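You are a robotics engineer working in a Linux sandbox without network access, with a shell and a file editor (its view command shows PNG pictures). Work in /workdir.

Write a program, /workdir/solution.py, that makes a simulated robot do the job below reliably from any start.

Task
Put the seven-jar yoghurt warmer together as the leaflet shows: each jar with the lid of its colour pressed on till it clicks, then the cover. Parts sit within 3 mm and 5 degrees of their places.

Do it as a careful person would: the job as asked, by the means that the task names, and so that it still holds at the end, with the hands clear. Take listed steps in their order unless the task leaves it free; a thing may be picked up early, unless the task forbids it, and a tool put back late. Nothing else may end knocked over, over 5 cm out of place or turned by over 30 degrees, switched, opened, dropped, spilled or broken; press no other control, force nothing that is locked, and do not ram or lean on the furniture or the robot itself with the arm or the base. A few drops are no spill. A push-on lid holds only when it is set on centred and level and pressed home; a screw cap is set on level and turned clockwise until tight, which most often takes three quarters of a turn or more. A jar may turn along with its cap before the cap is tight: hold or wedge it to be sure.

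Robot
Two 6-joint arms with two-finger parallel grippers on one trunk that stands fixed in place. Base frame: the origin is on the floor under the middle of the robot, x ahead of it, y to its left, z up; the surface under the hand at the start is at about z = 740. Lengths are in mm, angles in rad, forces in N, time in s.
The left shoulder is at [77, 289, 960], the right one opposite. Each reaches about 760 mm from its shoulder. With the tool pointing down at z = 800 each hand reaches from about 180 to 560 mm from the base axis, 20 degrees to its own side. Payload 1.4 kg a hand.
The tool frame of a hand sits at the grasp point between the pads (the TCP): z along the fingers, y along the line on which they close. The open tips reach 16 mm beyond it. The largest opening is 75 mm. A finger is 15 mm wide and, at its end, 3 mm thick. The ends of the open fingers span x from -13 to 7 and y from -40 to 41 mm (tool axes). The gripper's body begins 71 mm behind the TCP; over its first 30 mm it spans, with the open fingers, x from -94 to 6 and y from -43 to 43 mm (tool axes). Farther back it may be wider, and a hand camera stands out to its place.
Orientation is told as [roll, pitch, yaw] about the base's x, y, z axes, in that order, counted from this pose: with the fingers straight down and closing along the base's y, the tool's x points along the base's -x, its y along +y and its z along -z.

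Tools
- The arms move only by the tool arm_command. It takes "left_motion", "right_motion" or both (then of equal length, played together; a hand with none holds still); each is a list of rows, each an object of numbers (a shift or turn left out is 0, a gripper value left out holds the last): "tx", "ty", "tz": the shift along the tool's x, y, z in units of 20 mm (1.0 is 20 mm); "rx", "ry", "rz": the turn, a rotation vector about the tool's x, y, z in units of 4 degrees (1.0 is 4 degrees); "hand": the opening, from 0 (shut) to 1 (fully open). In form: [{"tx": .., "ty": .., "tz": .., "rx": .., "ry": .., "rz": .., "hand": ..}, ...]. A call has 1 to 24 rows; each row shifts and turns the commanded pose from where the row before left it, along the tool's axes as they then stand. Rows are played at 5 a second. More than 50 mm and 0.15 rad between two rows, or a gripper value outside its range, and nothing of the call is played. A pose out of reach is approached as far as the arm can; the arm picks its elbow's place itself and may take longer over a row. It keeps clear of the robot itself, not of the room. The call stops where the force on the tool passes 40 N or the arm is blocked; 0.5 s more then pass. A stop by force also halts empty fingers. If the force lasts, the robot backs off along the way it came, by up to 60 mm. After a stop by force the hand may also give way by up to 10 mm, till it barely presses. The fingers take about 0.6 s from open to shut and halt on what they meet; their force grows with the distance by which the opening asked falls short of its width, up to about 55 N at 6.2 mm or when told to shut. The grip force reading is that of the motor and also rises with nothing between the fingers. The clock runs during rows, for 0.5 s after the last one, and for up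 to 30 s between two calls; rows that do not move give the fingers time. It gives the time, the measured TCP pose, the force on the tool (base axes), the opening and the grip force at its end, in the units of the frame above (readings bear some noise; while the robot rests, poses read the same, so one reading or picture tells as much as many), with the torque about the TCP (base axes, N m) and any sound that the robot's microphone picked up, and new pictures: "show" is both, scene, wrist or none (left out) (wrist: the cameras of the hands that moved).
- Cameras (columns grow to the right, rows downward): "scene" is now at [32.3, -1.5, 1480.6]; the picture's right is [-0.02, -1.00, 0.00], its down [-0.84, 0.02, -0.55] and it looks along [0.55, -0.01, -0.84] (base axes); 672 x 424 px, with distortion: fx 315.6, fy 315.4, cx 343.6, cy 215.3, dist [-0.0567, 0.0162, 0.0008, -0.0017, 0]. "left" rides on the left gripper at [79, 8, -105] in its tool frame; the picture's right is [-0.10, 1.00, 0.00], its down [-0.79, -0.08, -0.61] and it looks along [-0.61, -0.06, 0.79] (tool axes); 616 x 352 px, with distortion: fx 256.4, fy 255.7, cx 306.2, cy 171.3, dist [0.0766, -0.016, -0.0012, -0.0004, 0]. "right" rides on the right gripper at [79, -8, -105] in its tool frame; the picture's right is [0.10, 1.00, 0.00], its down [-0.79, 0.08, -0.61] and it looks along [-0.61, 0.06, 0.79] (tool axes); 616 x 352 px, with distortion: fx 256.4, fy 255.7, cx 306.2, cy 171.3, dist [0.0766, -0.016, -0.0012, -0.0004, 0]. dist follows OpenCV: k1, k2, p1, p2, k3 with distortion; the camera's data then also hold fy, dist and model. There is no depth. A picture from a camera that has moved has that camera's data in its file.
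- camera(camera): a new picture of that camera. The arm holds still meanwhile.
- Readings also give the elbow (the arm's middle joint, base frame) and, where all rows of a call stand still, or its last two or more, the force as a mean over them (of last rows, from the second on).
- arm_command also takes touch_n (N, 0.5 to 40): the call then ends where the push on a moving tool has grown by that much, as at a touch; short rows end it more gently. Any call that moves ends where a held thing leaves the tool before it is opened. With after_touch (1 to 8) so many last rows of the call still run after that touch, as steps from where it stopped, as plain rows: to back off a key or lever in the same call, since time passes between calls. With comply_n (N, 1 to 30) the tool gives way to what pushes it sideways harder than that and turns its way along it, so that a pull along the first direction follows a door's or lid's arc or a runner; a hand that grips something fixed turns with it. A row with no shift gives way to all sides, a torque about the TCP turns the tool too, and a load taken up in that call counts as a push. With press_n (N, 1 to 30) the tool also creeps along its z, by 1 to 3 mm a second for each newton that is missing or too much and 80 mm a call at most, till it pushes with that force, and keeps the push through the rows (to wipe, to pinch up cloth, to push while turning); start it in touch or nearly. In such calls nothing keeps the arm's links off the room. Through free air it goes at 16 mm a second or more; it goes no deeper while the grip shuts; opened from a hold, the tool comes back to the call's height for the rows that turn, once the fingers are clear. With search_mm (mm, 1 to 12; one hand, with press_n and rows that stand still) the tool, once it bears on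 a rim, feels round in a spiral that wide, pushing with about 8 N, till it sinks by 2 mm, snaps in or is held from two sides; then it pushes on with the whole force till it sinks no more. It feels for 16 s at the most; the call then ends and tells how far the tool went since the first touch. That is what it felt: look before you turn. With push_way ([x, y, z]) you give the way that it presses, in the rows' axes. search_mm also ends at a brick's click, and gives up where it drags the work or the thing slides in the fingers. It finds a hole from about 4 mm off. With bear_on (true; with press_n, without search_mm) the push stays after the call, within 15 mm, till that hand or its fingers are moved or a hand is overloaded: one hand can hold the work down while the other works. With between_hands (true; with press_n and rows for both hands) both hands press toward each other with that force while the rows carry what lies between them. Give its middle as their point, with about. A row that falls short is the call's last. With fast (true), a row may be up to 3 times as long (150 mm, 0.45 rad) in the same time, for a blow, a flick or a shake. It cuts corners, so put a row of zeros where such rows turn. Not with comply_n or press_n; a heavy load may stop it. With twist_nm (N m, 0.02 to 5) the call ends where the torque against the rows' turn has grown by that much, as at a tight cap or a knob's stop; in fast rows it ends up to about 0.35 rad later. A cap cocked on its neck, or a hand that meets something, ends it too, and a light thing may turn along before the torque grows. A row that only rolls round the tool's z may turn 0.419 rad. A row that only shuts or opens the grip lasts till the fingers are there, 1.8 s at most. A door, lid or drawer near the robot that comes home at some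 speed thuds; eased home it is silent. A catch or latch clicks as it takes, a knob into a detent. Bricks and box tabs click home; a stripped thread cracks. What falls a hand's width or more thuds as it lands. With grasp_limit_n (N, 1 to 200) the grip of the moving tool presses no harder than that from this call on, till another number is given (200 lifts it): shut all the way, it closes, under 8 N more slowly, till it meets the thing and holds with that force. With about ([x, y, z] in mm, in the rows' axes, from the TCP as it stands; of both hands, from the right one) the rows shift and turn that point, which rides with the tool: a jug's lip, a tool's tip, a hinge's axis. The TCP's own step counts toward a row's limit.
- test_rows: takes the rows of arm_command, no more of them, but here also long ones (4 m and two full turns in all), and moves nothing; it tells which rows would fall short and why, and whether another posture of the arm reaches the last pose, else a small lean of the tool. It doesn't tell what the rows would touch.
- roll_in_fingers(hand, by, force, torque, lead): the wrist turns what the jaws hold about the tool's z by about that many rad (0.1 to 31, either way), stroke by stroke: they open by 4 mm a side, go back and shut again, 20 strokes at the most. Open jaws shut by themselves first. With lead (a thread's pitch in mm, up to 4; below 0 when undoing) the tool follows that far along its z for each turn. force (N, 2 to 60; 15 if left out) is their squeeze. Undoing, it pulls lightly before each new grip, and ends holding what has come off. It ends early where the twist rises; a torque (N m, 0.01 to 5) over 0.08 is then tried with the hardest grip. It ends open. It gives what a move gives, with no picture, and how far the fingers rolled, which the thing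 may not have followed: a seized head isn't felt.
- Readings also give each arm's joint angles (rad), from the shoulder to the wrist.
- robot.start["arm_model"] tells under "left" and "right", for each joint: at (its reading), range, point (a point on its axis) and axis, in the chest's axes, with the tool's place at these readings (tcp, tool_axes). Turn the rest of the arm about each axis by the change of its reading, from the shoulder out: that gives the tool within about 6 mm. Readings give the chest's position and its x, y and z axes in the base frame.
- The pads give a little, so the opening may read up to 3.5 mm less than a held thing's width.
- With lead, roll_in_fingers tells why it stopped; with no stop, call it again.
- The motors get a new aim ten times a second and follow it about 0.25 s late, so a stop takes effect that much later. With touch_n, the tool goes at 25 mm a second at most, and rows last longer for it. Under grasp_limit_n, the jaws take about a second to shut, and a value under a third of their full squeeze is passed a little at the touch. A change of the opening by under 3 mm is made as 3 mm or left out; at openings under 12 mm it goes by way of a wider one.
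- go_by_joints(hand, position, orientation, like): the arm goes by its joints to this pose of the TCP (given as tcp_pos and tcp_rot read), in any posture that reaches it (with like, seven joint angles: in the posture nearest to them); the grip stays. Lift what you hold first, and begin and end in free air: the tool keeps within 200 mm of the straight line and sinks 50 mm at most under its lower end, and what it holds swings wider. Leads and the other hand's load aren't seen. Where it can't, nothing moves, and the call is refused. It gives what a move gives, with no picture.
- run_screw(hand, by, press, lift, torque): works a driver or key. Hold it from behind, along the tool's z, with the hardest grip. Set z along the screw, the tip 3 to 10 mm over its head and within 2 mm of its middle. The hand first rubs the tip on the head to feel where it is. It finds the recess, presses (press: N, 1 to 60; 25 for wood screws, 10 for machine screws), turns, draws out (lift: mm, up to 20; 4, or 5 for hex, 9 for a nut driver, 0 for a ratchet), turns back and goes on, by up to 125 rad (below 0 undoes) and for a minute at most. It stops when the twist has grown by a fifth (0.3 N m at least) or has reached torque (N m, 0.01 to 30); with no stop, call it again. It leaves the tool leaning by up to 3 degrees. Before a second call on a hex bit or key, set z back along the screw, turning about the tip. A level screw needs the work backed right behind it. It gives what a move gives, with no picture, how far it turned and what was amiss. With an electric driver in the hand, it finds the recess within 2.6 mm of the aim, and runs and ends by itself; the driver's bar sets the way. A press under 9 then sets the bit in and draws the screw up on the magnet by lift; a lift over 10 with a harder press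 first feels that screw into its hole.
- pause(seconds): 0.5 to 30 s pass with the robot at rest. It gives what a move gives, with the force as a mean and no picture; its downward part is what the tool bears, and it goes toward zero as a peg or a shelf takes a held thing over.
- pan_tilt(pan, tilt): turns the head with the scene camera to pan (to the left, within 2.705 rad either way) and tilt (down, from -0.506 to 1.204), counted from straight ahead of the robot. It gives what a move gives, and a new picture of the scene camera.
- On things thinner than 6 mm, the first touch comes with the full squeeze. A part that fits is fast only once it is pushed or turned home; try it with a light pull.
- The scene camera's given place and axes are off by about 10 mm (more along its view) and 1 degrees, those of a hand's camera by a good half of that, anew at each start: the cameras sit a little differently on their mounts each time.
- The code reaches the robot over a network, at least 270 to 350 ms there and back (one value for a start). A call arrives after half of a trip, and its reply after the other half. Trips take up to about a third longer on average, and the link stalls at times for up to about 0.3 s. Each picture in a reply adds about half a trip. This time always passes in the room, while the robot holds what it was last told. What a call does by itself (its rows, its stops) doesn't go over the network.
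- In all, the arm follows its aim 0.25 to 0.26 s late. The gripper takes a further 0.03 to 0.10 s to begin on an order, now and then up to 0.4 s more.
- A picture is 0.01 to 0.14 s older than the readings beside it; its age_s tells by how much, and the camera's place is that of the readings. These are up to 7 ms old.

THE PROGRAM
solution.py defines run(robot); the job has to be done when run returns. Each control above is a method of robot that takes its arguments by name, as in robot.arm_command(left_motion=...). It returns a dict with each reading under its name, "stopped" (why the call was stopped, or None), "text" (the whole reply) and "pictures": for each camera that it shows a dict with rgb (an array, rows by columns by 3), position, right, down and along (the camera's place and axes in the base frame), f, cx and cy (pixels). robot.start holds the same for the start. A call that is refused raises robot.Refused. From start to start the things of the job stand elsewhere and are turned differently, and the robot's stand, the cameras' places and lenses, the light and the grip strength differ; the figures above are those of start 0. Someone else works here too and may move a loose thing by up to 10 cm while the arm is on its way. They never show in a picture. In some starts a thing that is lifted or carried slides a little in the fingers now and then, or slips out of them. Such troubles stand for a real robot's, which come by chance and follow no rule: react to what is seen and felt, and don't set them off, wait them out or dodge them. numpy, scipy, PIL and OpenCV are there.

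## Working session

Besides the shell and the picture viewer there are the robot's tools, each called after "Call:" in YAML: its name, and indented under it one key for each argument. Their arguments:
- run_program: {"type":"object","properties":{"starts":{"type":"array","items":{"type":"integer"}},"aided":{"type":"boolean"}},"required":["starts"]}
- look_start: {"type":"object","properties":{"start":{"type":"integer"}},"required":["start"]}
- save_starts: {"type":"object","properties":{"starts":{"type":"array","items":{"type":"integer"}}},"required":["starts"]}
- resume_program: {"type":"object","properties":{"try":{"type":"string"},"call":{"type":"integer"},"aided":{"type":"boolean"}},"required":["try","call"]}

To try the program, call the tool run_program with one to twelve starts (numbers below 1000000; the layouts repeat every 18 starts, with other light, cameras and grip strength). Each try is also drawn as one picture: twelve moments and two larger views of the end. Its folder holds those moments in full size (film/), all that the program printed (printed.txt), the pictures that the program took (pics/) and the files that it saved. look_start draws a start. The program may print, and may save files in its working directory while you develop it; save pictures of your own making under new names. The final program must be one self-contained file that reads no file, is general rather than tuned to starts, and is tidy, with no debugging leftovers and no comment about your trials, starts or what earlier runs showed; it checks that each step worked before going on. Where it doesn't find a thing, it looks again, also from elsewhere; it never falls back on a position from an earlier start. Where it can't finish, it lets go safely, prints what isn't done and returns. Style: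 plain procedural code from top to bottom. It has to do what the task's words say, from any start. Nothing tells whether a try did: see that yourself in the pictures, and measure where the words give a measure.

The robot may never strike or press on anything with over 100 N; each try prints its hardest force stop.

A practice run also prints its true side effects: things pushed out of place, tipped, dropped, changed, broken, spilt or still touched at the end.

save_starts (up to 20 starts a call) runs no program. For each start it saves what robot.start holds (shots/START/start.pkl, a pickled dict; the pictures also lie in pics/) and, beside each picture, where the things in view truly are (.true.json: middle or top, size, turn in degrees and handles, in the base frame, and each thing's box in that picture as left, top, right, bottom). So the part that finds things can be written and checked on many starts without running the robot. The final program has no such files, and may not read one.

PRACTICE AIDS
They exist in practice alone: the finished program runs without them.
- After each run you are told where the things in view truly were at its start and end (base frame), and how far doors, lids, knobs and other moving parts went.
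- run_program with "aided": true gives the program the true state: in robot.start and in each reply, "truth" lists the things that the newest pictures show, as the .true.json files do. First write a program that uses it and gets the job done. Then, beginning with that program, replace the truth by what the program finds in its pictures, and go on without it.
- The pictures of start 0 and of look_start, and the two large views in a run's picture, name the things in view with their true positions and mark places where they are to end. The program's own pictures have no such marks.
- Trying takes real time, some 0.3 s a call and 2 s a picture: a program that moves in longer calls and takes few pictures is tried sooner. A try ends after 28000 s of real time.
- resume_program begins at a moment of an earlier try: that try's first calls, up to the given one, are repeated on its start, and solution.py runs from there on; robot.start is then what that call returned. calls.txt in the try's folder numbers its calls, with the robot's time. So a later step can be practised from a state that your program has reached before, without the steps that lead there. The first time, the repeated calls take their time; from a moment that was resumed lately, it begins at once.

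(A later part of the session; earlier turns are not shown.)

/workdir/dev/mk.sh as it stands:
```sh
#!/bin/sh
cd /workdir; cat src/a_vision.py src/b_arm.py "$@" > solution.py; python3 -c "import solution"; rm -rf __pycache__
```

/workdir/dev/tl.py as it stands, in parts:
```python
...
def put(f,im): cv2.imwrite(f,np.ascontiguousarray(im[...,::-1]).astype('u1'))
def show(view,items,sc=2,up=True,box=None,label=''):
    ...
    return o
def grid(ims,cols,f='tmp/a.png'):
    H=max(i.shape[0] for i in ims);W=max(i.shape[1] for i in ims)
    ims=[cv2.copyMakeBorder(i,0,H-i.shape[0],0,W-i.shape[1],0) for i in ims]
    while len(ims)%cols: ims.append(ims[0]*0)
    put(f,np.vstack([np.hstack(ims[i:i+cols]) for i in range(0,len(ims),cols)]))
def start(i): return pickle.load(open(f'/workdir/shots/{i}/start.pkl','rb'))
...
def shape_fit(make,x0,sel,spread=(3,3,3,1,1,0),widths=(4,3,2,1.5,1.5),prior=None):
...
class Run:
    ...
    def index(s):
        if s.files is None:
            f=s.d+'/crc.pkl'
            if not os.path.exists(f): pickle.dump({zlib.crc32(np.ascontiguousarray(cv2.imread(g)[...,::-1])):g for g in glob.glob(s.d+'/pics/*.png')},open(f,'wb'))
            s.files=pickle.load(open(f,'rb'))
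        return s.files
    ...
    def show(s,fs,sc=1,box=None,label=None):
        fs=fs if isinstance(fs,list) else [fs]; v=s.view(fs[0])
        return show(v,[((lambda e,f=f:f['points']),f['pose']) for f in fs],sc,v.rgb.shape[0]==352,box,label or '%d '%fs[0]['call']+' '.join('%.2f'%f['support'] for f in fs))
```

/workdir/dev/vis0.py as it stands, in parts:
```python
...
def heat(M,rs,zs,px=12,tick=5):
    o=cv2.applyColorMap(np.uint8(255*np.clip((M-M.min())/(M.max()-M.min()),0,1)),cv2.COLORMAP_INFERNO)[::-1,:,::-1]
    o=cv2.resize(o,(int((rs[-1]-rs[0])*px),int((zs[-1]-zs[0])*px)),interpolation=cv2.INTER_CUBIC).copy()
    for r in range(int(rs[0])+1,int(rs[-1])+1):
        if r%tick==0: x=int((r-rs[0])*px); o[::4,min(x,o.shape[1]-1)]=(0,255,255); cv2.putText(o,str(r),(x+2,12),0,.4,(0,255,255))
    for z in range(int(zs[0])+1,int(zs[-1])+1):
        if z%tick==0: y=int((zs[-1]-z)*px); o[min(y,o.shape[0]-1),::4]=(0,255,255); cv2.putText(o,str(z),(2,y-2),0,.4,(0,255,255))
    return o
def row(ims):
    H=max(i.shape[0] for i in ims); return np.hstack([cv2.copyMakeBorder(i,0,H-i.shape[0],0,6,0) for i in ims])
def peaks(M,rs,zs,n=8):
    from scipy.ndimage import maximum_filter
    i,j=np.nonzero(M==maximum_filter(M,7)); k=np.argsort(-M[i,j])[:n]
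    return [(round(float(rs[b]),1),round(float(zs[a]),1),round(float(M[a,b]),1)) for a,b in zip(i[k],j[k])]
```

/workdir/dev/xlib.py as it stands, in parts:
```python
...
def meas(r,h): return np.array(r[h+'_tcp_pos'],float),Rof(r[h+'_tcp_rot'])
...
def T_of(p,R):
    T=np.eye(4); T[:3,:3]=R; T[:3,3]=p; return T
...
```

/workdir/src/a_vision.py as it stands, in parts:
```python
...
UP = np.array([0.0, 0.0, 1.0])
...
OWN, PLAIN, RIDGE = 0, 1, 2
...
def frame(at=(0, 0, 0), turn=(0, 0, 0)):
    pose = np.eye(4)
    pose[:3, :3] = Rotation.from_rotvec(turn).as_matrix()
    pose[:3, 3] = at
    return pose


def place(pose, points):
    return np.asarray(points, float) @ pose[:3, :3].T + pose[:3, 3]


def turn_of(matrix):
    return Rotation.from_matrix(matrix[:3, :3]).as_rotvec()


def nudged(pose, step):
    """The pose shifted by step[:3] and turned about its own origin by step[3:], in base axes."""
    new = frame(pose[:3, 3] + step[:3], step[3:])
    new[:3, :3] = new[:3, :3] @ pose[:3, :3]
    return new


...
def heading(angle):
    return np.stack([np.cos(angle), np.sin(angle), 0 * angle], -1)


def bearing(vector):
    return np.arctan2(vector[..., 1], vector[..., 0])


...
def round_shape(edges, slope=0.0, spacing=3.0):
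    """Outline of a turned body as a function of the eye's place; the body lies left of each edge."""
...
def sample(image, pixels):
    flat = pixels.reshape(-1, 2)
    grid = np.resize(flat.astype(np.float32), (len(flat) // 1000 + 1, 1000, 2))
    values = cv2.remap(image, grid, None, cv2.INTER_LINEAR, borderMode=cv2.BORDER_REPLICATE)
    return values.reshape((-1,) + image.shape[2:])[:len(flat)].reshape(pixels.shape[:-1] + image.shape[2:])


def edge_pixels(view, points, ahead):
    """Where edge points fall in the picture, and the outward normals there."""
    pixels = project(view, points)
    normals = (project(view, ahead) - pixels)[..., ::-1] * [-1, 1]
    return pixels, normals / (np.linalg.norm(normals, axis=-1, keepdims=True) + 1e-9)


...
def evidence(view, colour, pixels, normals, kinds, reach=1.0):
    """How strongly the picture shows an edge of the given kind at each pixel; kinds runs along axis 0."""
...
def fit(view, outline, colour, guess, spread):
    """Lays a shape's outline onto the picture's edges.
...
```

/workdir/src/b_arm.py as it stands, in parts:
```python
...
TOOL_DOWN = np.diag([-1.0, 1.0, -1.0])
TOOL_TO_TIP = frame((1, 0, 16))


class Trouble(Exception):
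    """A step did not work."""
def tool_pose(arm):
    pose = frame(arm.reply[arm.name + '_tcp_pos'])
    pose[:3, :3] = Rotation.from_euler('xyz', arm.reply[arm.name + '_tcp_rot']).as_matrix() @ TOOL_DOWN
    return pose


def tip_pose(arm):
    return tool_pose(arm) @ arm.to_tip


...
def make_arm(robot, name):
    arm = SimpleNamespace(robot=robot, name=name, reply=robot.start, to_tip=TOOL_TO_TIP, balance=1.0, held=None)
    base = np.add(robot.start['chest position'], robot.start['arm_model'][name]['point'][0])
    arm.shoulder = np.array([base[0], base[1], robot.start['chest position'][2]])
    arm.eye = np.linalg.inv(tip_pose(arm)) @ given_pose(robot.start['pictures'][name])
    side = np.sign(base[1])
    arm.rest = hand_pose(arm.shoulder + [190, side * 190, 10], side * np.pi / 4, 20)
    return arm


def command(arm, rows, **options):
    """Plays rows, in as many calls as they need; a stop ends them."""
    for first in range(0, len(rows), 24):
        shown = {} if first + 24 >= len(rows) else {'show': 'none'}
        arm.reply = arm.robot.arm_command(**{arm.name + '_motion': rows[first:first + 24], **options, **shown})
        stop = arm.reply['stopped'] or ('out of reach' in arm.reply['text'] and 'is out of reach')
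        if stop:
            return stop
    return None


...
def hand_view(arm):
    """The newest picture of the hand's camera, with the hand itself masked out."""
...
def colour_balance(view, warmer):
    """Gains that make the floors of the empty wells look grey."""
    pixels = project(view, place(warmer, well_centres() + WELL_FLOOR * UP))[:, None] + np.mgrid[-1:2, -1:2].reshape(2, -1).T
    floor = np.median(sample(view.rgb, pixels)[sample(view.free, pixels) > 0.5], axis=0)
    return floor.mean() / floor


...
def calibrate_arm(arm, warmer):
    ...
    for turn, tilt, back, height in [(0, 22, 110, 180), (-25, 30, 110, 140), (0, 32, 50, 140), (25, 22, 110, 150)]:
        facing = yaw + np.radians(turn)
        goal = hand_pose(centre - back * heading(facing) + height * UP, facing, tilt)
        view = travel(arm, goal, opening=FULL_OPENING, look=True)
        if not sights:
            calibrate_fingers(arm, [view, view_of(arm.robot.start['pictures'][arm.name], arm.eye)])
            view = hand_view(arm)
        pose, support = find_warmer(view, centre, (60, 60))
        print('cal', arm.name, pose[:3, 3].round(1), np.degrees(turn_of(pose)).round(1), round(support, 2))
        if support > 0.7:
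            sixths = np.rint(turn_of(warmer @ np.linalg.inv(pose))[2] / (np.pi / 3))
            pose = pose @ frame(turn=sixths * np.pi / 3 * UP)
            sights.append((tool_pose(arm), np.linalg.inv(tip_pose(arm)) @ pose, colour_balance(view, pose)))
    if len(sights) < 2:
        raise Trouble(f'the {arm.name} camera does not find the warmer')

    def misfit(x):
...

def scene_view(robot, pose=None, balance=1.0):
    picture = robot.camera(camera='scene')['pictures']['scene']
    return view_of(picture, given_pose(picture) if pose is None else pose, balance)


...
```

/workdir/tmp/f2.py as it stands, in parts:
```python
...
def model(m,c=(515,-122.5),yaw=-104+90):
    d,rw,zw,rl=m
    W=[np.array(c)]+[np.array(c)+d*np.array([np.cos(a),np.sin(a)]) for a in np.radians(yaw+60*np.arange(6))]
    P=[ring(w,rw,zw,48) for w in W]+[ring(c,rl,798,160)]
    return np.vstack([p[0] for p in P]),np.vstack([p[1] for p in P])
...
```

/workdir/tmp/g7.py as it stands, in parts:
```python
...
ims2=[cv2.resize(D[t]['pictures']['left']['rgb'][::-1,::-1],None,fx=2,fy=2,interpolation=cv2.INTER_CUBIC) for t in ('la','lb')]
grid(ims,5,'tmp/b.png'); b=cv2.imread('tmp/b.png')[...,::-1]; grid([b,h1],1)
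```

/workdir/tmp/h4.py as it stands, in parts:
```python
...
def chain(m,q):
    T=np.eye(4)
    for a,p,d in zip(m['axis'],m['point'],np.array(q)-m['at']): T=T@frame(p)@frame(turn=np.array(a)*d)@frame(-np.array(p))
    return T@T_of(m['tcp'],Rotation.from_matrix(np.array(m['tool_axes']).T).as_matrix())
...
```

```bash
cd /workdir && python3 - <<'E'
s=open('src/b_arm.py').read()
s=s.replace('''def tip_pose(arm):
    return tool_pose(arm) @ arm.to_tip
''','''def chain(arm, angles):
    """The tool's pose in the chest's axes at these joint angles."""
    pose = np.eye(4)
    for axis, point, change in zip(arm.model['axis'], arm.model['point'], np.subtract(angles, arm.model['at'])):
        pose = pose @ frame(point, np.multiply(axis, change)) @ frame(np.negative(point))
    return pose @ frame(arm.model['tcp'], turn_of(np.transpose(arm.model['tool_axes'])))


def tool_to_tip(arm, angles, errors):
    """From the tool as read to the true finger ends; errors are seven joint offsets and a turn of the hand."""
    return np.linalg.inv(chain(arm, angles)) @ chain(arm, np.add(angles, errors[:7])) @ frame((1, 0, 16), errors[7:10])


def take_reply(arm, reply):
    arm.reply = reply
    arm.to_tip = tool_to_tip(arm, reply[arm.name + '_joint angles'], arm.errors)


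def tip_pose(arm):
    return tool_pose(arm) @ arm.to_tip
''')
s=s.replace("TOOL_TO_TIP = frame((1, 0, 16))\n","")
s=s.replace('''    arm = SimpleNamespace(robot=robot, name=name, reply=robot.start, to_tip=TOOL_TO_TIP, balance=1.0, held=None)
    base = np.add(robot.start['chest position'], robot.start['arm_model'][name]['point'][0])
''','''    arm = SimpleNamespace(robot=robot, name=name, model=robot.start['arm_model'][name], errors=np.zeros(10),
                          balance=1.0, held=None)
    take_reply(arm, robot.start)
    base = np.add(robot.start['chest position'], arm.model['point'][0])
''')
s=s.replace("        arm.reply = arm.robot.arm_command(**{arm.name + '_motion': rows[first:first + 24], **options, **shown})","        take_reply(arm, arm.robot.arm_command(**{arm.name + '_motion': rows[first:first + 24], **options, **shown}))")
a=s.index("        print('cal'"); b=s.index("def scene_view")
s=s[:a]+'''        if support > 0.5:
            sixths = np.rint(turn_of(warmer @ np.linalg.inv(pose))[2] / (np.pi / 3))
            pose = pose @ frame(turn=sixths * np.pi / 3 * UP)
            sights.append(SimpleNamespace(tool=tool_pose(arm), angles=arm.reply[arm.name + '_joint angles'],
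                                          warmer=np.linalg.inv(tip_pose(arm)) @ pose, gains=colour_balance(view, pose)))
    if len(sights) < 2:
        raise Trouble(f'the {arm.name} camera does not find the warmer')

    def standing(x):
        return nudged(warmer, np.r_[x[10:12], 0, 0, 0, x[12]])

    def misfit(x):
        errors = [np.linalg.inv(standing(x)) @ s.tool @ tool_to_tip(arm, s.angles, x) @ s.warmer for s in sights]
        tcp_error = place(tool_to_tip(arm, sights[0].angles, x), [-1, 0, -16])
        return np.r_[np.ravel([np.r_[e[:3, 3] / [1.5, 1.5, 1], turn_of(e) / 0.007] for e in errors]),
                     x[:7] / 0.05, x[7:10] / 0.01, tcp_error / 4]

    solved = least_squares(misfit, np.zeros(13), loss='soft_l1'); x = solved.x
    arm.errors = x[:10]
    take_reply(arm, arm.reply)
    arm.balance = np.median([s.gains for s in sights], axis=0)
    print('cal', arm.name, len(sights), np.degrees(x[:7]).round(1), standing(x)[:2, 3].round(1), 'res', abs(solved.fun[:-13]).max().round(1), arm.balance.round(2))
    return standing(x)


'''+s[b:]
open('src/b_arm.py','w').write(s)
E
cat > dev/cal.py <<'E'
# offline: recalibrated views of the survey run
import sys; sys.path.insert(0,'/workdir/dev')
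from tl import *
from xlib import meas,T_of
exec(open('/workdir/src/b_arm.py').read())
def load(d):
    R=Run(d); o=pickle.load(open(d+'/log.pkl','rb')); V={}
    for h in('right','left'):
        arm=SimpleNamespace(name=h,model=R.log[0][2]['arm_model'][h],eye=o[h[0]+'cal']['eye'],balance=o[h[0]+'cal']['balance'])
        F={f['call']:f for f in R.fits if f['shape']=='warmer_outline' and h in R.log[f['call']][2]['pictures']}
        S=[(T_of(*meas(R.log[c][2],h)),np.array(R.log[c][2][h+'_joint angles']),np.linalg.inv(f['cam'])@f['pose']) for c,f in F.items()]
        W0=list(F.values())[0]['pose']; yaw=turn_of(W0)[2]
        def mis(x):
            W=np.linalg.inv(frame([W0[0,3]+x[10],W0[1,3]+x[11],740],(yaw+x[12])*UP))
            E=[W@T@tool_to_tip(arm,q,x)@arm.eye@C for T,q,C in S]
            return np.r_[np.ravel([np.r_[e[:3, 3] / [1.5, 1.5, 1], turn_of(e) / 0.007] for e in E]),x[:7] / 0.05, x[7:10] / 0.01, place(tool_to_tip(arm,S[0][1], x), [-1, 0, -16]) / 4]
        arm.errors=least_squares(mis,np.zeros(13)).x[:10]
        for k,e in o.items():
            if isinstance(e,dict) and e.get('name')==h: take_reply(arm,e['reply']); V[k]=(hand_view(arm),e['reply']['truth'])
    return R,o,V
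if __name__=='__main__':
    pickle.dump({d:load(d)[1:] for d in sorted(glob.glob('/workdir/runs/013_*')) if not d.endswith('start2')},open('/workdir/tmp/cal.pkl','wb'))
E
python3 dev/cal.py; cat > tmp/h5.py <<'E'
import sys; sys.path.insert(0,'dev')
from tl import *
from vis0 import heat,row,peaks
C=pickle.load(open('tmp/cal.pkl','rb')); sel=[];G=[]
def K(r0,z0,r1,z1,r2,h=94): return round_shape([('near', OWN, r0, z0), ('far', OWN, r2, h), ('brim', PLAIN, r2, h),('right', OWN, r0,z0,r1,z1), ('left', OWN, r1,z1,r0,z0)], 0.3, 2.0)
x=[10,72,15,90,13.3]
for d,(o,V) in C.items():
    for k in('k1','k2','k3','k4'):
        v,T=V[k]; g=np.r_[[t for t in T if 'cover' in t['name']][0]['centre'][:2],750]
        P,sup=fit(v,K(*x),'blue',frame(g),[6,6,1,0,0,0]); sel.append([v,P,'blue']); G.append(g); print(P[:3,3]-g,round(sup,2),end=';')
print()
x=shape_fit(K,x,sel,(5,5,.2,0,0,0),(3,2,1.5,1.5),np.array([5,5,5,.01,5]))
print(np.array([s[1][:3,3]-g for s,g in zip(sel,G)]).T)
ims=[show(v,[(K(*x),P)],3,box=(200,230)) for v,P,c in sel[:8]]
def heats(sel,rs,zs,rr,k=3,px=12):
  ims=[]
  for part in('near','far','side'):
    M=0
    for v,P,c in sel:
        e=place(np.linalg.inv(P),v.pose[:3,3]); az=bearing(e)
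        a=az+{'near':np.linspace(-1.3,1.3,40),'far':np.pi+np.linspace(-1.8,1.8,40),'side':np.array([-1,1])*np.arccos(min(rr/np.hypot(*e[:2]),1))}[part]
        X=heading(a)[:,None,None]*rs[None,None,:,None]+zs[None,:,None,None]*UP
        A=X+(UP*.1 if part=='side' else heading(a+np.pi/2)[:,None,None]*.1)
        u,n=edge_pixels(v,place(P,X),place(P,A)); M=M+(evidence(v,c,u,n,np.full(len(a),PLAIN),.6)*sample(v.free,u)).mean(0)
    ims.append(heat(M,rs*k,zs,px,5)); print(part,peaks(M,rs,zs,8))
  return row(ims)
h1=heats(sel,np.arange(4,20.01,.1),np.arange(66,98,.1),25,1,16)
h2=heats(sel,np.arange(95,125.01,.25),np.arange(-6,80,.25),117,1,9)
grid(ims,8,'tmp/b.png'); b=cv2.imread('tmp/b.png')[...,::-1]; put('tmp/a.png',np.vstack([cv2.copyMakeBorder(i,0,0,0,1700-i.shape[1],0) for i in (b,row([h1,h2]))]))
pickle.dump(sel,open('tmp/knobs.pkl','wb'))
E
rm -f tmp/a.png; python3 tmp/h5.py
```

```text
[-4.99  2.91  0.29] 0.61;[-3.1   5.18  1.31] 0.72;[-0.52  0.27  0.84] 0.59;[-16.65   7.69  -0.96] 0.81;[-7.35 -1.22  0.43] 0.87;[-6.58  0.81  0.51] 0.79;[-4.24 -3.08  1.38] 0.72;[-20.19   2.67  -1.51] 0.86;[-10.47   3.91  -0.  ] 0.56;[-10.38   6.25  -0.12] 0.55;[-10.69   0.76   0.86] 0.59;[-14.24   6.62  -0.21] 0.71;[-4.22  2.57  0.22] 0.94;[-2.89  3.97  0.61] 0.84;[-1.55 -0.43  0.93] 0.76;[-15.12   7.51  -0.77] 0.79;[-4.6 -0.4  0. ] 0.91;[-2.18  2.42 -0.54] 0.85;[ 0.59 -2.84  0.29] 0.87;[-21.11   4.96  -2.34] 0.84;
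[ 9.74 69.8  15.21 90.   13.43] 0.213
[ 9.74 69.71 15.21 90.   13.41] 0.203
[ 9.74 69.71 15.21 90.   13.4 ] 0.199
[ 9.74 69.71 15.21 90.   13.4 ] 0.197
[[ -3.65  -2.53   0.29 -16.07  -6.69  -5.88  -3.62 -18.23  -8.95  -9.09  -9.93 -15.    -3.5   -2.23  -0.95 -13.57  -3.84  -1.42   1.16 -19.48]
 [  2.85   4.99   0.37   7.53  -1.21   0.68  -2.86   2.23   3.88   5.69   0.88   7.02   2.56   3.74  -0.35   7.02  -0.43   2.14  -2.76   4.45]
 [  0.39   1.31   1.05  -1.02   0.42   0.43   1.24  -1.7    0.11   0.13   1.02  -0.06   0.2    0.48   1.02  -0.79  -0.06  -0.73   0.16  -2.54]]
near [(10.3, 70.2, 8.4), (13.1, 93.7, 8.2), (14.2, 84.2, 4.5), (15.4, 89.3, 4.3), (15.3, 88.8, 4.3), (4.1, 90.1, 2.4), (4.7, 97.9, 2.4), (12.6, 66.0, 1.7)]
far [(13.4, 93.8, 6.3), (14.4, 92.8, 6.3), (11.3, 71.9, 4.4), (15.0, 86.0, 4.0), (10.2, 66.0, 3.4), (4.0, 78.8, 3.2), (11.6, 86.7, 2.7), (20.0, 93.1, 2.5)]
side [(12.7, 80.0, 8.5), (13.0, 81.0, 8.5), (13.5, 83.1, 8.5), (13.3, 82.3, 8.5), (10.6, 71.4, 8.5), (11.1, 73.3, 8.5), (11.2, 73.8, 8.5), (10.9, 72.7, 8.5)]
near [(104.5, 64.2, 2.1), (103.2, 67.2, 1.9), (102.8, 68.8, 1.9), (108.5, 54.8, 1.7), (107.8, 57.2, 1.7), (107.0, 59.2, 1.7), (100.2, 73.5, 1.7), (110.0, 47.8, 1.5)]
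far [(101.8, 66.8, 4.5), (111.5, 52.8, 3.2), (113.2, 49.2, 3.2), (111.2, 1.8, 2.7), (104.8, 79.8, 2.3), (123.8, 76.8, 2.3), (105.0, 78.8, 2.3), (108.2, 15.8, 2.3)]
side [(104.2, 61.0, 2.9), (104.0, 65.0, 2.8), (104.2, 57.2, 2.8), (104.2, 67.8, 2.7), (108.0, 27.8, 2.6), (105.5, 54.5, 2.6), (108.5, 34.5, 2.6), (108.0, 66.2, 2.6)]
```

View /workdir/tmp/a.png

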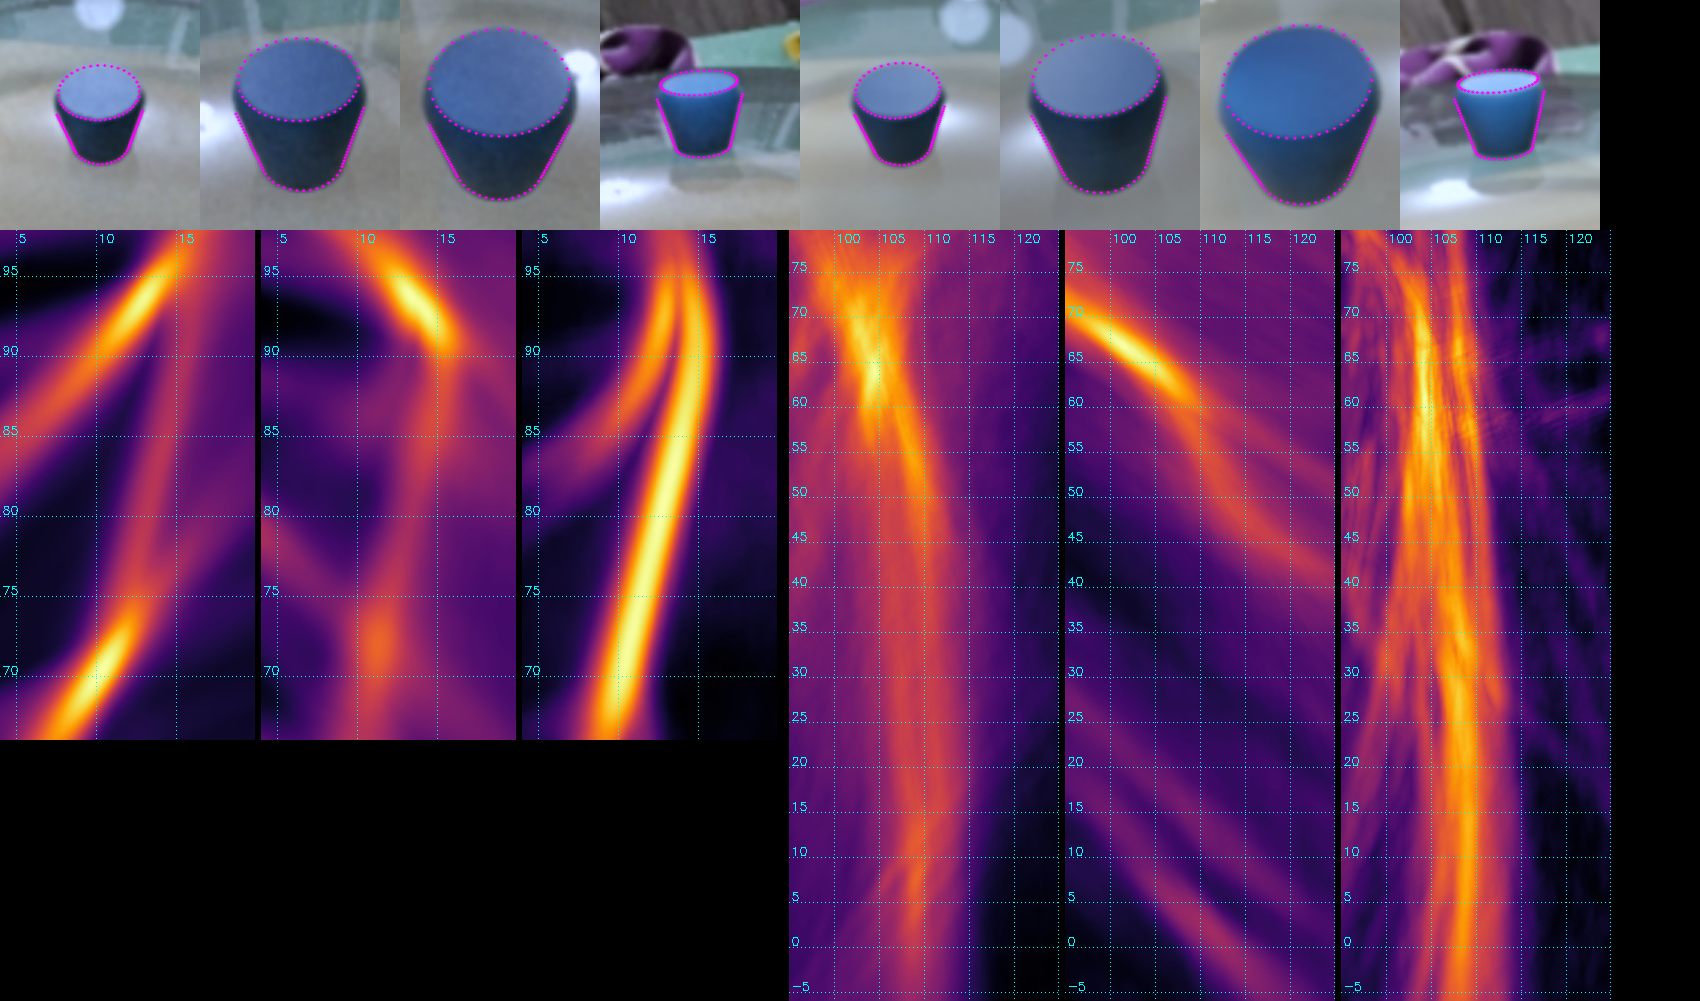

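```bash
cd /workdir && ls && ls src dev tmp runs && cat src/a_vision.py
```

```text
dev
pics
runs
shots
solution.py
src
start0
tmp
dev:
cal.py
crop.py
d1.py
e1.py
e2.py
e3.py
e4.py
e5.py
e6.py
e7.py
mk.sh
mont.py
tl.py
vis0.py
wrap.py
xlib.py

runs:
002_start1
003_start0
004_start0
005_start0
006_start0
007_start0
008_start0
009_start0
010_start0
011_start0
012_start1
013_start1
013_start12
013_start13
013_start16
013_start2
013_start5

src:
a_vision.py
b_arm.py

tmp:
a.png
all0.png
all1.png
b.png
cal.pkl
f1.py
f2.py
f3.py
f4.py
f5.py
f6.py
fit.pkl
fix0.pkl
g1.py
g2.py
g3.py
g4.py
g5.py
g6.py
g7.py
g8.py
g9.py
h1.py
h2.py
h3.py
h4.py
h5.py
jars.pkl
k1.py
knobs.pkl
leaf.py
sw.pkl
"""Puts the seven-jar yoghurt warmer together: jars, lids, cover. Lengths are in mm."""
from types import SimpleNamespace

import cv2
import numpy as np
from scipy.ndimage import gaussian_filter1d, maximum_filter
from scipy.optimize import least_squares
from scipy.spatial.transform import Rotation

UP = np.array([0.0, 0.0, 1.0])
TABLE_Z, BOARD_Z = 740.0, 750.0
WELL_SPACING, WELL_RADIUS, WELL_RIM, WELL_FLOOR = 72.0, 30.3, 50.6, 32.0
FINGER = np.array([[4.2, 59.9, -61], [4.2, 45.7, -27.2], [4.2, 40.85, 0], [4.2, 38.1, 0],
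                   [-8.65, 38.1, 0], [-39, 39.3, -35]])
OWN, PLAIN, RIDGE = 0, 1, 2


# ---------------------------------------------------------------- geometry

def frame(at=(0, 0, 0), turn=(0, 0, 0)):
    pose = np.eye(4)
    pose[:3, :3] = Rotation.from_rotvec(turn).as_matrix()
    pose[:3, 3] = at
    return pose


def place(pose, points):
    return np.asarray(points, float) @ pose[:3, :3].T + pose[:3, 3]


def turn_of(matrix):
    return Rotation.from_matrix(matrix[:3, :3]).as_rotvec()


def nudged(pose, step):
    """The pose shifted by step[:3] and turned about its own origin by step[3:], in base axes."""
    new = frame(pose[:3, 3] + step[:3], step[3:])
    new[:3, :3] = new[:3, :3] @ pose[:3, :3]
    return new


def shifted(pose, shift):
    return frame(shift) @ pose


def heading(angle):
    return np.stack([np.cos(angle), np.sin(angle), 0 * angle], -1)


def bearing(vector):
    return np.arctan2(vector[..., 1], vector[..., 0])


def ramp(value, low, high):
    return np.clip((value - low) / (high - low), 0, 1)


# ---------------------------------------------------------------- shapes

def round_shape(edges, slope=0.0, spacing=3.0):
    """Outline of a turned body as a function of the eye's place; the body lies left of each edge."""
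    ends = {'near': (-1, 0, 1, 0), 'brim': (1, 0, -1, 0), 'far': (1, 0, -1, 2), 'ring': (0, 0, 0, 2),
            'right': (1, 0, 1, 0), 'left': (-1, 0, -1, 0)}
    rows, kinds = [], []
    for part, kind, *size in edges:
        first, last = np.r_[ends[part][:2], size[:2]], np.r_[ends[part][2:], size[-2:]]
        length = abs(last[3] - first[3]) or np.pi * first[2] * (2 if part == 'ring' else 1)
        count = max(2, round(length / spacing / (1 if first[3] == last[3] else 0.5)))
        along = (np.arange(count) + 0.5)[:, None, None] / count + np.array([[0], [0.01]])
        rows.append(first + along * (last - first))
        kinds += [kind] * count
    side, half_turns, radius, height = np.vstack(rows).T

    def outline(eye):
        eye = eye[..., None, None, :]
        tangent = (radius + slope * (eye[..., 2] - height)) / np.hypot(eye[..., 0], eye[..., 1])
        angle = bearing(eye) + side * np.arccos(np.clip(tangent, -1, 1)) + half_turns * np.pi
        points = heading(angle) * radius[..., None] + height[..., None] * UP
        return points[..., 0, :, :], points[..., 1, :, :], np.array(kinds)
    return outline


def well_centres():
    return np.vstack([[0, 0, 0], WELL_SPACING * heading(np.arange(6) * np.pi / 3)])


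WELL = round_shape([('ring', RIDGE, WELL_RADIUS, WELL_RIM)], spacing=5)
LIP = round_shape([('ring', RIDGE, 108.4, 58.0)], spacing=5)
JAR = round_shape([('near', OWN, 27.25, 27.5), ('brim', OWN, 27.25, 47.7),
                   ('right', OWN, 27.25, 27.5, 27.25, 47.7), ('left', OWN, 27.25, 47.7, 27.25, 27.5),
                   ('ring', PLAIN, 25.6, 68.0), ('ring', PLAIN, 22.15, 68.0), ('far', PLAIN, 27.25, 47.7),
                   ('right', PLAIN, 25.5, 60.0, 25.5, 67.0), ('left', PLAIN, 25.5, 67.0, 25.5, 60.0)])
LID = round_shape([('near', OWN, 29.0, 0.0), ('far', OWN, 27.65, 13.15), ('brim', PLAIN, 27.65, 13.15),
                   ('right', OWN, 29.0, 0.0, 29.0, 11.5), ('left', OWN, 29.0, 11.5, 29.0, 0.0)])
KNOB = round_shape([('near', OWN, 9.0, 72.0), ('far', OWN, 14.0, 94.0), ('brim', PLAIN, 14.0, 94.0),
                    ('right', OWN, 9.0, 72.0, 15.0, 91.0), ('left', OWN, 15.0, 91.0, 9.0, 72.0)], 0.3, 2.0)


def warmer_outline(eye):
    parts = [LIP(eye)]
    points, ahead, kinds = WELL(eye)
    parts += [(points + centre, ahead + centre, kinds) for centre in well_centres()]
    return [np.concatenate(part) for part in zip(*parts)]


def finger_outline(eye):
    """Silhouette of the fully open fingers, in the tip's axes."""
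    along = np.concatenate([k + (np.arange(n) + 0.5) / n for k, n in enumerate([24, 16, 2, 4, 22])])
    here, after, before = (np.stack([np.interp(along + d, range(len(FINGER)), column) for column in FINGER.T], -1)
                           for d in (0, 0.002, -0.002))
    return np.vstack([here, here * [1, -1, 1]]), np.vstack([after, before * [1, -1, 1]]), np.full(2 * len(here), OWN)


# ---------------------------------------------------------------- pictures

def given_pose(picture):
    pose = frame(picture['position'])
    pose[:3, :3] = Rotation.from_matrix(np.transpose([picture[k] for k in ('right', 'down', 'along')])).as_matrix()
    return pose


def view_of(picture, pose, balance=1.0):
    rgb = cv2.GaussianBlur((picture['rgb'] * balance).astype(np.float32), (0, 0), 0.6)
    free = np.zeros(rgb.shape[:2], np.float32)
    free[3:-3, 3:-3] = 1
    lens = np.array([[picture['f'], 0, picture['cx']], [0, picture.get('fy', picture['f']), picture['cy']], [0, 0, 1]])
    return SimpleNamespace(pose=pose, rgb=rgb, free=free, lens=lens, dist=picture.get('dist', np.zeros(5)))


def hide(view, points, margin=1):
    """Marks what lies behind the convex body spanned by the points as not seen."""
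    hull = cv2.convexHull(np.rint(np.clip(project(view, points), -2000, 2000)).astype(np.int32))
    cv2.fillConvexPoly(view.free, hull, 0)
    cv2.polylines(view.free, [hull], True, 0, 2 * margin + 1)


def project(view, points):
    local = (points - view.pose[:3, 3]) @ view.pose[:3, :3]
    depth = np.maximum(local[..., 2], 1)
    x, y = local[..., 0] / depth, local[..., 1] / depth
    k1, k2, p1, p2, k3 = view.dist
    r2 = np.minimum(x * x + y * y, 3)
    gain = 1 + r2 * (k1 + r2 * (k2 + r2 * k3))
    bent = np.stack([x * gain + 2 * p1 * x * y + p2 * (r2 + 2 * x * x),
                     y * gain + 2 * p2 * x * y + p1 * (r2 + 2 * y * y)], -1)
    return bent * np.diag(view.lens)[:2] + view.lens[:2, 2]


def sample(image, pixels):
    flat = pixels.reshape(-1, 2)
    grid = np.resize(flat.astype(np.float32), (len(flat) // 1000 + 1, 1000, 2))
    values = cv2.remap(image, grid, None, cv2.INTER_LINEAR, borderMode=cv2.BORDER_REPLICATE)
    return values.reshape((-1,) + image.shape[2:])[:len(flat)].reshape(pixels.shape[:-1] + image.shape[2:])


def edge_pixels(view, points, ahead):
    """Where edge points fall in the picture, and the outward normals there."""
    pixels = project(view, points)
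    normals = (project(view, ahead) - pixels)[..., ::-1] * [-1, 1]
    return pixels, normals / (np.linalg.norm(normals, axis=-1, keepdims=True) + 1e-9)


def likeness(view, colour):
    """For each pixel, from 0 to 1, how much it looks like the colour."""
    red, green, blue = np.moveaxis(view.rgb, -1, 0)
    total = red + green + blue + 20
    if colour == 'red':
        return ramp((red - np.maximum(green, blue)) / total, 0.12, 0.3)
    if colour == 'green':
        return ramp((green - np.maximum(red, blue)) / total, 0.11, 0.2)
    if colour == 'blue':
        return ramp(np.minimum(blue - red, 3 * (blue - green)) / total, 0.03, 0.14)
    if colour == 'dark':
        return ramp(view.rgb.max(-1), 110, 50)
    return ramp(np.ptp(view.rgb, axis=-1) / total, 0.13, 0.06) * ramp(total, 150, 250)


def evidence(view, colour, pixels, normals, kinds, reach=1.0):
    """How strongly the picture shows an edge of the given kind at each pixel; kinds runs along axis 0."""
    strength = np.zeros(pixels.shape[:-1], np.float32)
    for kind in set(kinds):
        at, out = pixels[kinds == kind], normals[kinds == kind]
        if kind == RIDGE:
            shade = np.sqrt(view.rgb.mean(-1) + 4)
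            before, after = (sample(shade, at + sign * (reach + 1) * out) for sign in (-1, 1))
            value = np.maximum(sample(shade, at) - 0.75 * np.maximum(before, after) - 0.25 * np.minimum(before, after), 0)
            value = value / (value + 0.8)
        else:
            value = np.linalg.norm(sample(view.rgb, at + reach * out) - sample(view.rgb, at - reach * out), axis=-1)
            value = value / (value + 25)
            if kind == OWN:
                like = likeness(view, colour)
                value *= 0.6 + 0.6 * (sample(like, at - (reach + 1.5) * out) - sample(like, at + (reach + 1.5) * out))
            else:
                value *= 0.6
        strength[kinds == kind] = value
    return strength


def edge_lines(view, outline, pose):
    """The visible edge points of a shape: pixels, normals, kinds, and their shift per step of the pose."""
    points, ahead, kinds = outline(place(np.linalg.inv(pose), view.pose[:3, 3]))
    pixels, normals = edge_pixels(view, place(pose, points), place(pose, ahead))
    steps = np.diag([0.1] * 3 + [0.001] * 3)
    slopes = np.stack([((project(view, place(nudged(pose, step), points)) - pixels) * normals).sum(-1) / step.max()
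                       for step in steps], -1)
    seen = sample(view.free, pixels) > 0.5
    return pixels[seen], normals[seen], kinds[seen], slopes[seen]


def edge_profiles(view, colour, pixels, normals, kinds, width):
    offsets = np.arange(-width, width + 0.1, 0.5)
    lines = pixels[:, None] + offsets[:, None] * normals[:, None]
    along = normals[:, None, ::-1] * [-1, 1]
    across = np.broadcast_to(normals[:, None], lines.shape)
    profiles = sum(evidence(view, colour, lines + k * along, across, kinds) for k in (-1, 0, 1)) / 3
    return offsets, profiles * sample(view.free, lines)


def fit(view, outline, colour, guess, spread):
    """Lays a shape's outline onto the picture's edges.

    spread is how far the guess may be off (x, y, z in mm, then three turns in degrees).
    Returns the pose and the share of the visible outline that lies on edges.
    """
    spread = np.r_[spread[:3], np.radians(spread[3:])] + 1e-6
    random = np.random.default_rng(0)
    step, scatter = np.zeros(6), spread.copy()
    for _ in range(3):
        pixels, normals, kinds, slopes = edge_lines(view, outline, nudged(guess, step))
        if len(pixels) < 12:
            return guess, 0.0
        unsure = np.sqrt(np.mean(slopes ** 2 @ scatter ** 2))
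        offsets, profiles = edge_profiles(view, colour, pixels, normals, kinds, np.ceil(min(3 * unsure, 40)) + 3)
        centre, shape = np.zeros(6), np.diag(scatter ** 2)
        for _ in range(6):
            trials = random.multivariate_normal(centre, 1.5 * shape, 1500, method='cholesky')
            shifts = trials @ slopes.T
            blur = max(0.25 * shifts.std(0).mean(), 0.5)
            soft = gaussian_filter1d(profiles, 2 * blur, axis=1) - gaussian_filter1d(profiles, 8 * blur, axis=1)
            index = np.clip(np.rint(2 * (shifts - offsets[0])).astype(int), 0, len(offsets) - 1)
            score = soft[np.arange(len(pixels)), index].mean(1)
            score -= 0.01 * score.max() * (((trials + step) / spread) ** 2).sum(1)
            best = trials[np.argsort(score)[-40:]]
            centre, shape = best.mean(0), np.cov(best.T) + np.diag((0.01 * spread) ** 2)
        step, scatter = step + centre, scatter * 0.4
    for width in (2.5, 1.5, 1.5):
        pixels, normals, kinds, slopes = edge_lines(view, outline, nudged(guess, step))
        if len(pixels) < 12:
            return guess, 0.0
        offsets, profiles = edge_profiles(view, colour, pixels, normals, kinds, width + 0.5)
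        peak = profiles[:, 1:-1].argmax(1) + 1
        before, top, after = (profiles[np.arange(len(peak)), peak + k] for k in (-1, 0, 1))
        miss = offsets[peak] + 0.25 * np.clip((after - before) / np.maximum(2 * top - before - after, 1e-6), -1, 1)
        weight = top * (top >= np.maximum(before, after)) * (top > 0.1)
        change = np.zeros(6)
        for _ in range(8):
            trust = weight / (0.5 ** 2 + (miss - slopes @ change) ** 2)
            change = np.linalg.solve((slopes.T * trust) @ slopes + np.diag(4 / spread ** 2),
                                     slopes.T @ (trust * miss) - 4 * step / spread ** 2)
        step = step + change
    return nudged(guess, step), float(np.mean(ramp(weight, 0.1, 0.25) * (abs(miss - slopes @ change) < 0.8)))


def scan(view, outline, colour, centre, half, cell):
    """Scores an upright shape at each spot of a level grid. Returns the spots and their scores."""
    xs, ys = (np.arange(-h, h + 0.1, cell) for h in half)
    spots = centre + np.stack(np.meshgrid(xs, ys, [0.0], indexing='ij'), -1)[:, :, 0]
    scores = np.zeros(spots.shape[:2])
    for rows in np.array_split(np.arange(len(xs)), spots.size // 15000 + 1):
        points, ahead, kinds = outline(view.pose[:3, 3] - spots[rows])
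        pixels, normals = (np.moveaxis(part, 2, 0) for part in
                           edge_pixels(view, points + spots[rows, :, None], ahead + spots[rows, :, None]))
        free = sample(view.free, pixels)
        strength = evidence(view, colour, pixels, normals, kinds, 1.3) * free
        scores[rows] = strength.sum(0) / np.maximum(free.sum(0), 0.7 * len(kinds))
    return spots, scores


def find_warmer(view, centre, half):
    """Looks for the pattern of seven wells. Returns its pose (yaw within a sixth of a turn) and support."""
    cell = 2.0
    spots, scores = scan(view, WELL, None, centre, np.add(half, WELL_SPACING), cell)
    near = maximum_filter(scores, 5)
    yaws = np.radians(np.arange(0, 60, 3))
    totals = [sum(np.roll(near, -np.rint(well[:2] / cell).astype(int), (0, 1))
                  for well in place(frame(turn=yaw * UP), well_centres())) for yaw in yaws]
    k, i, j = np.unravel_index(np.argmax(totals), np.shape(totals))
    pose, _ = fit(view, warmer_outline, None, frame(spots[i, j], yaws[k] * UP), [4, 4, 8, 2.5, 2.5, 2])
    return fit(view, warmer_outline, None, pose, [2, 2, 4, 1.5, 1.5, 1])
```

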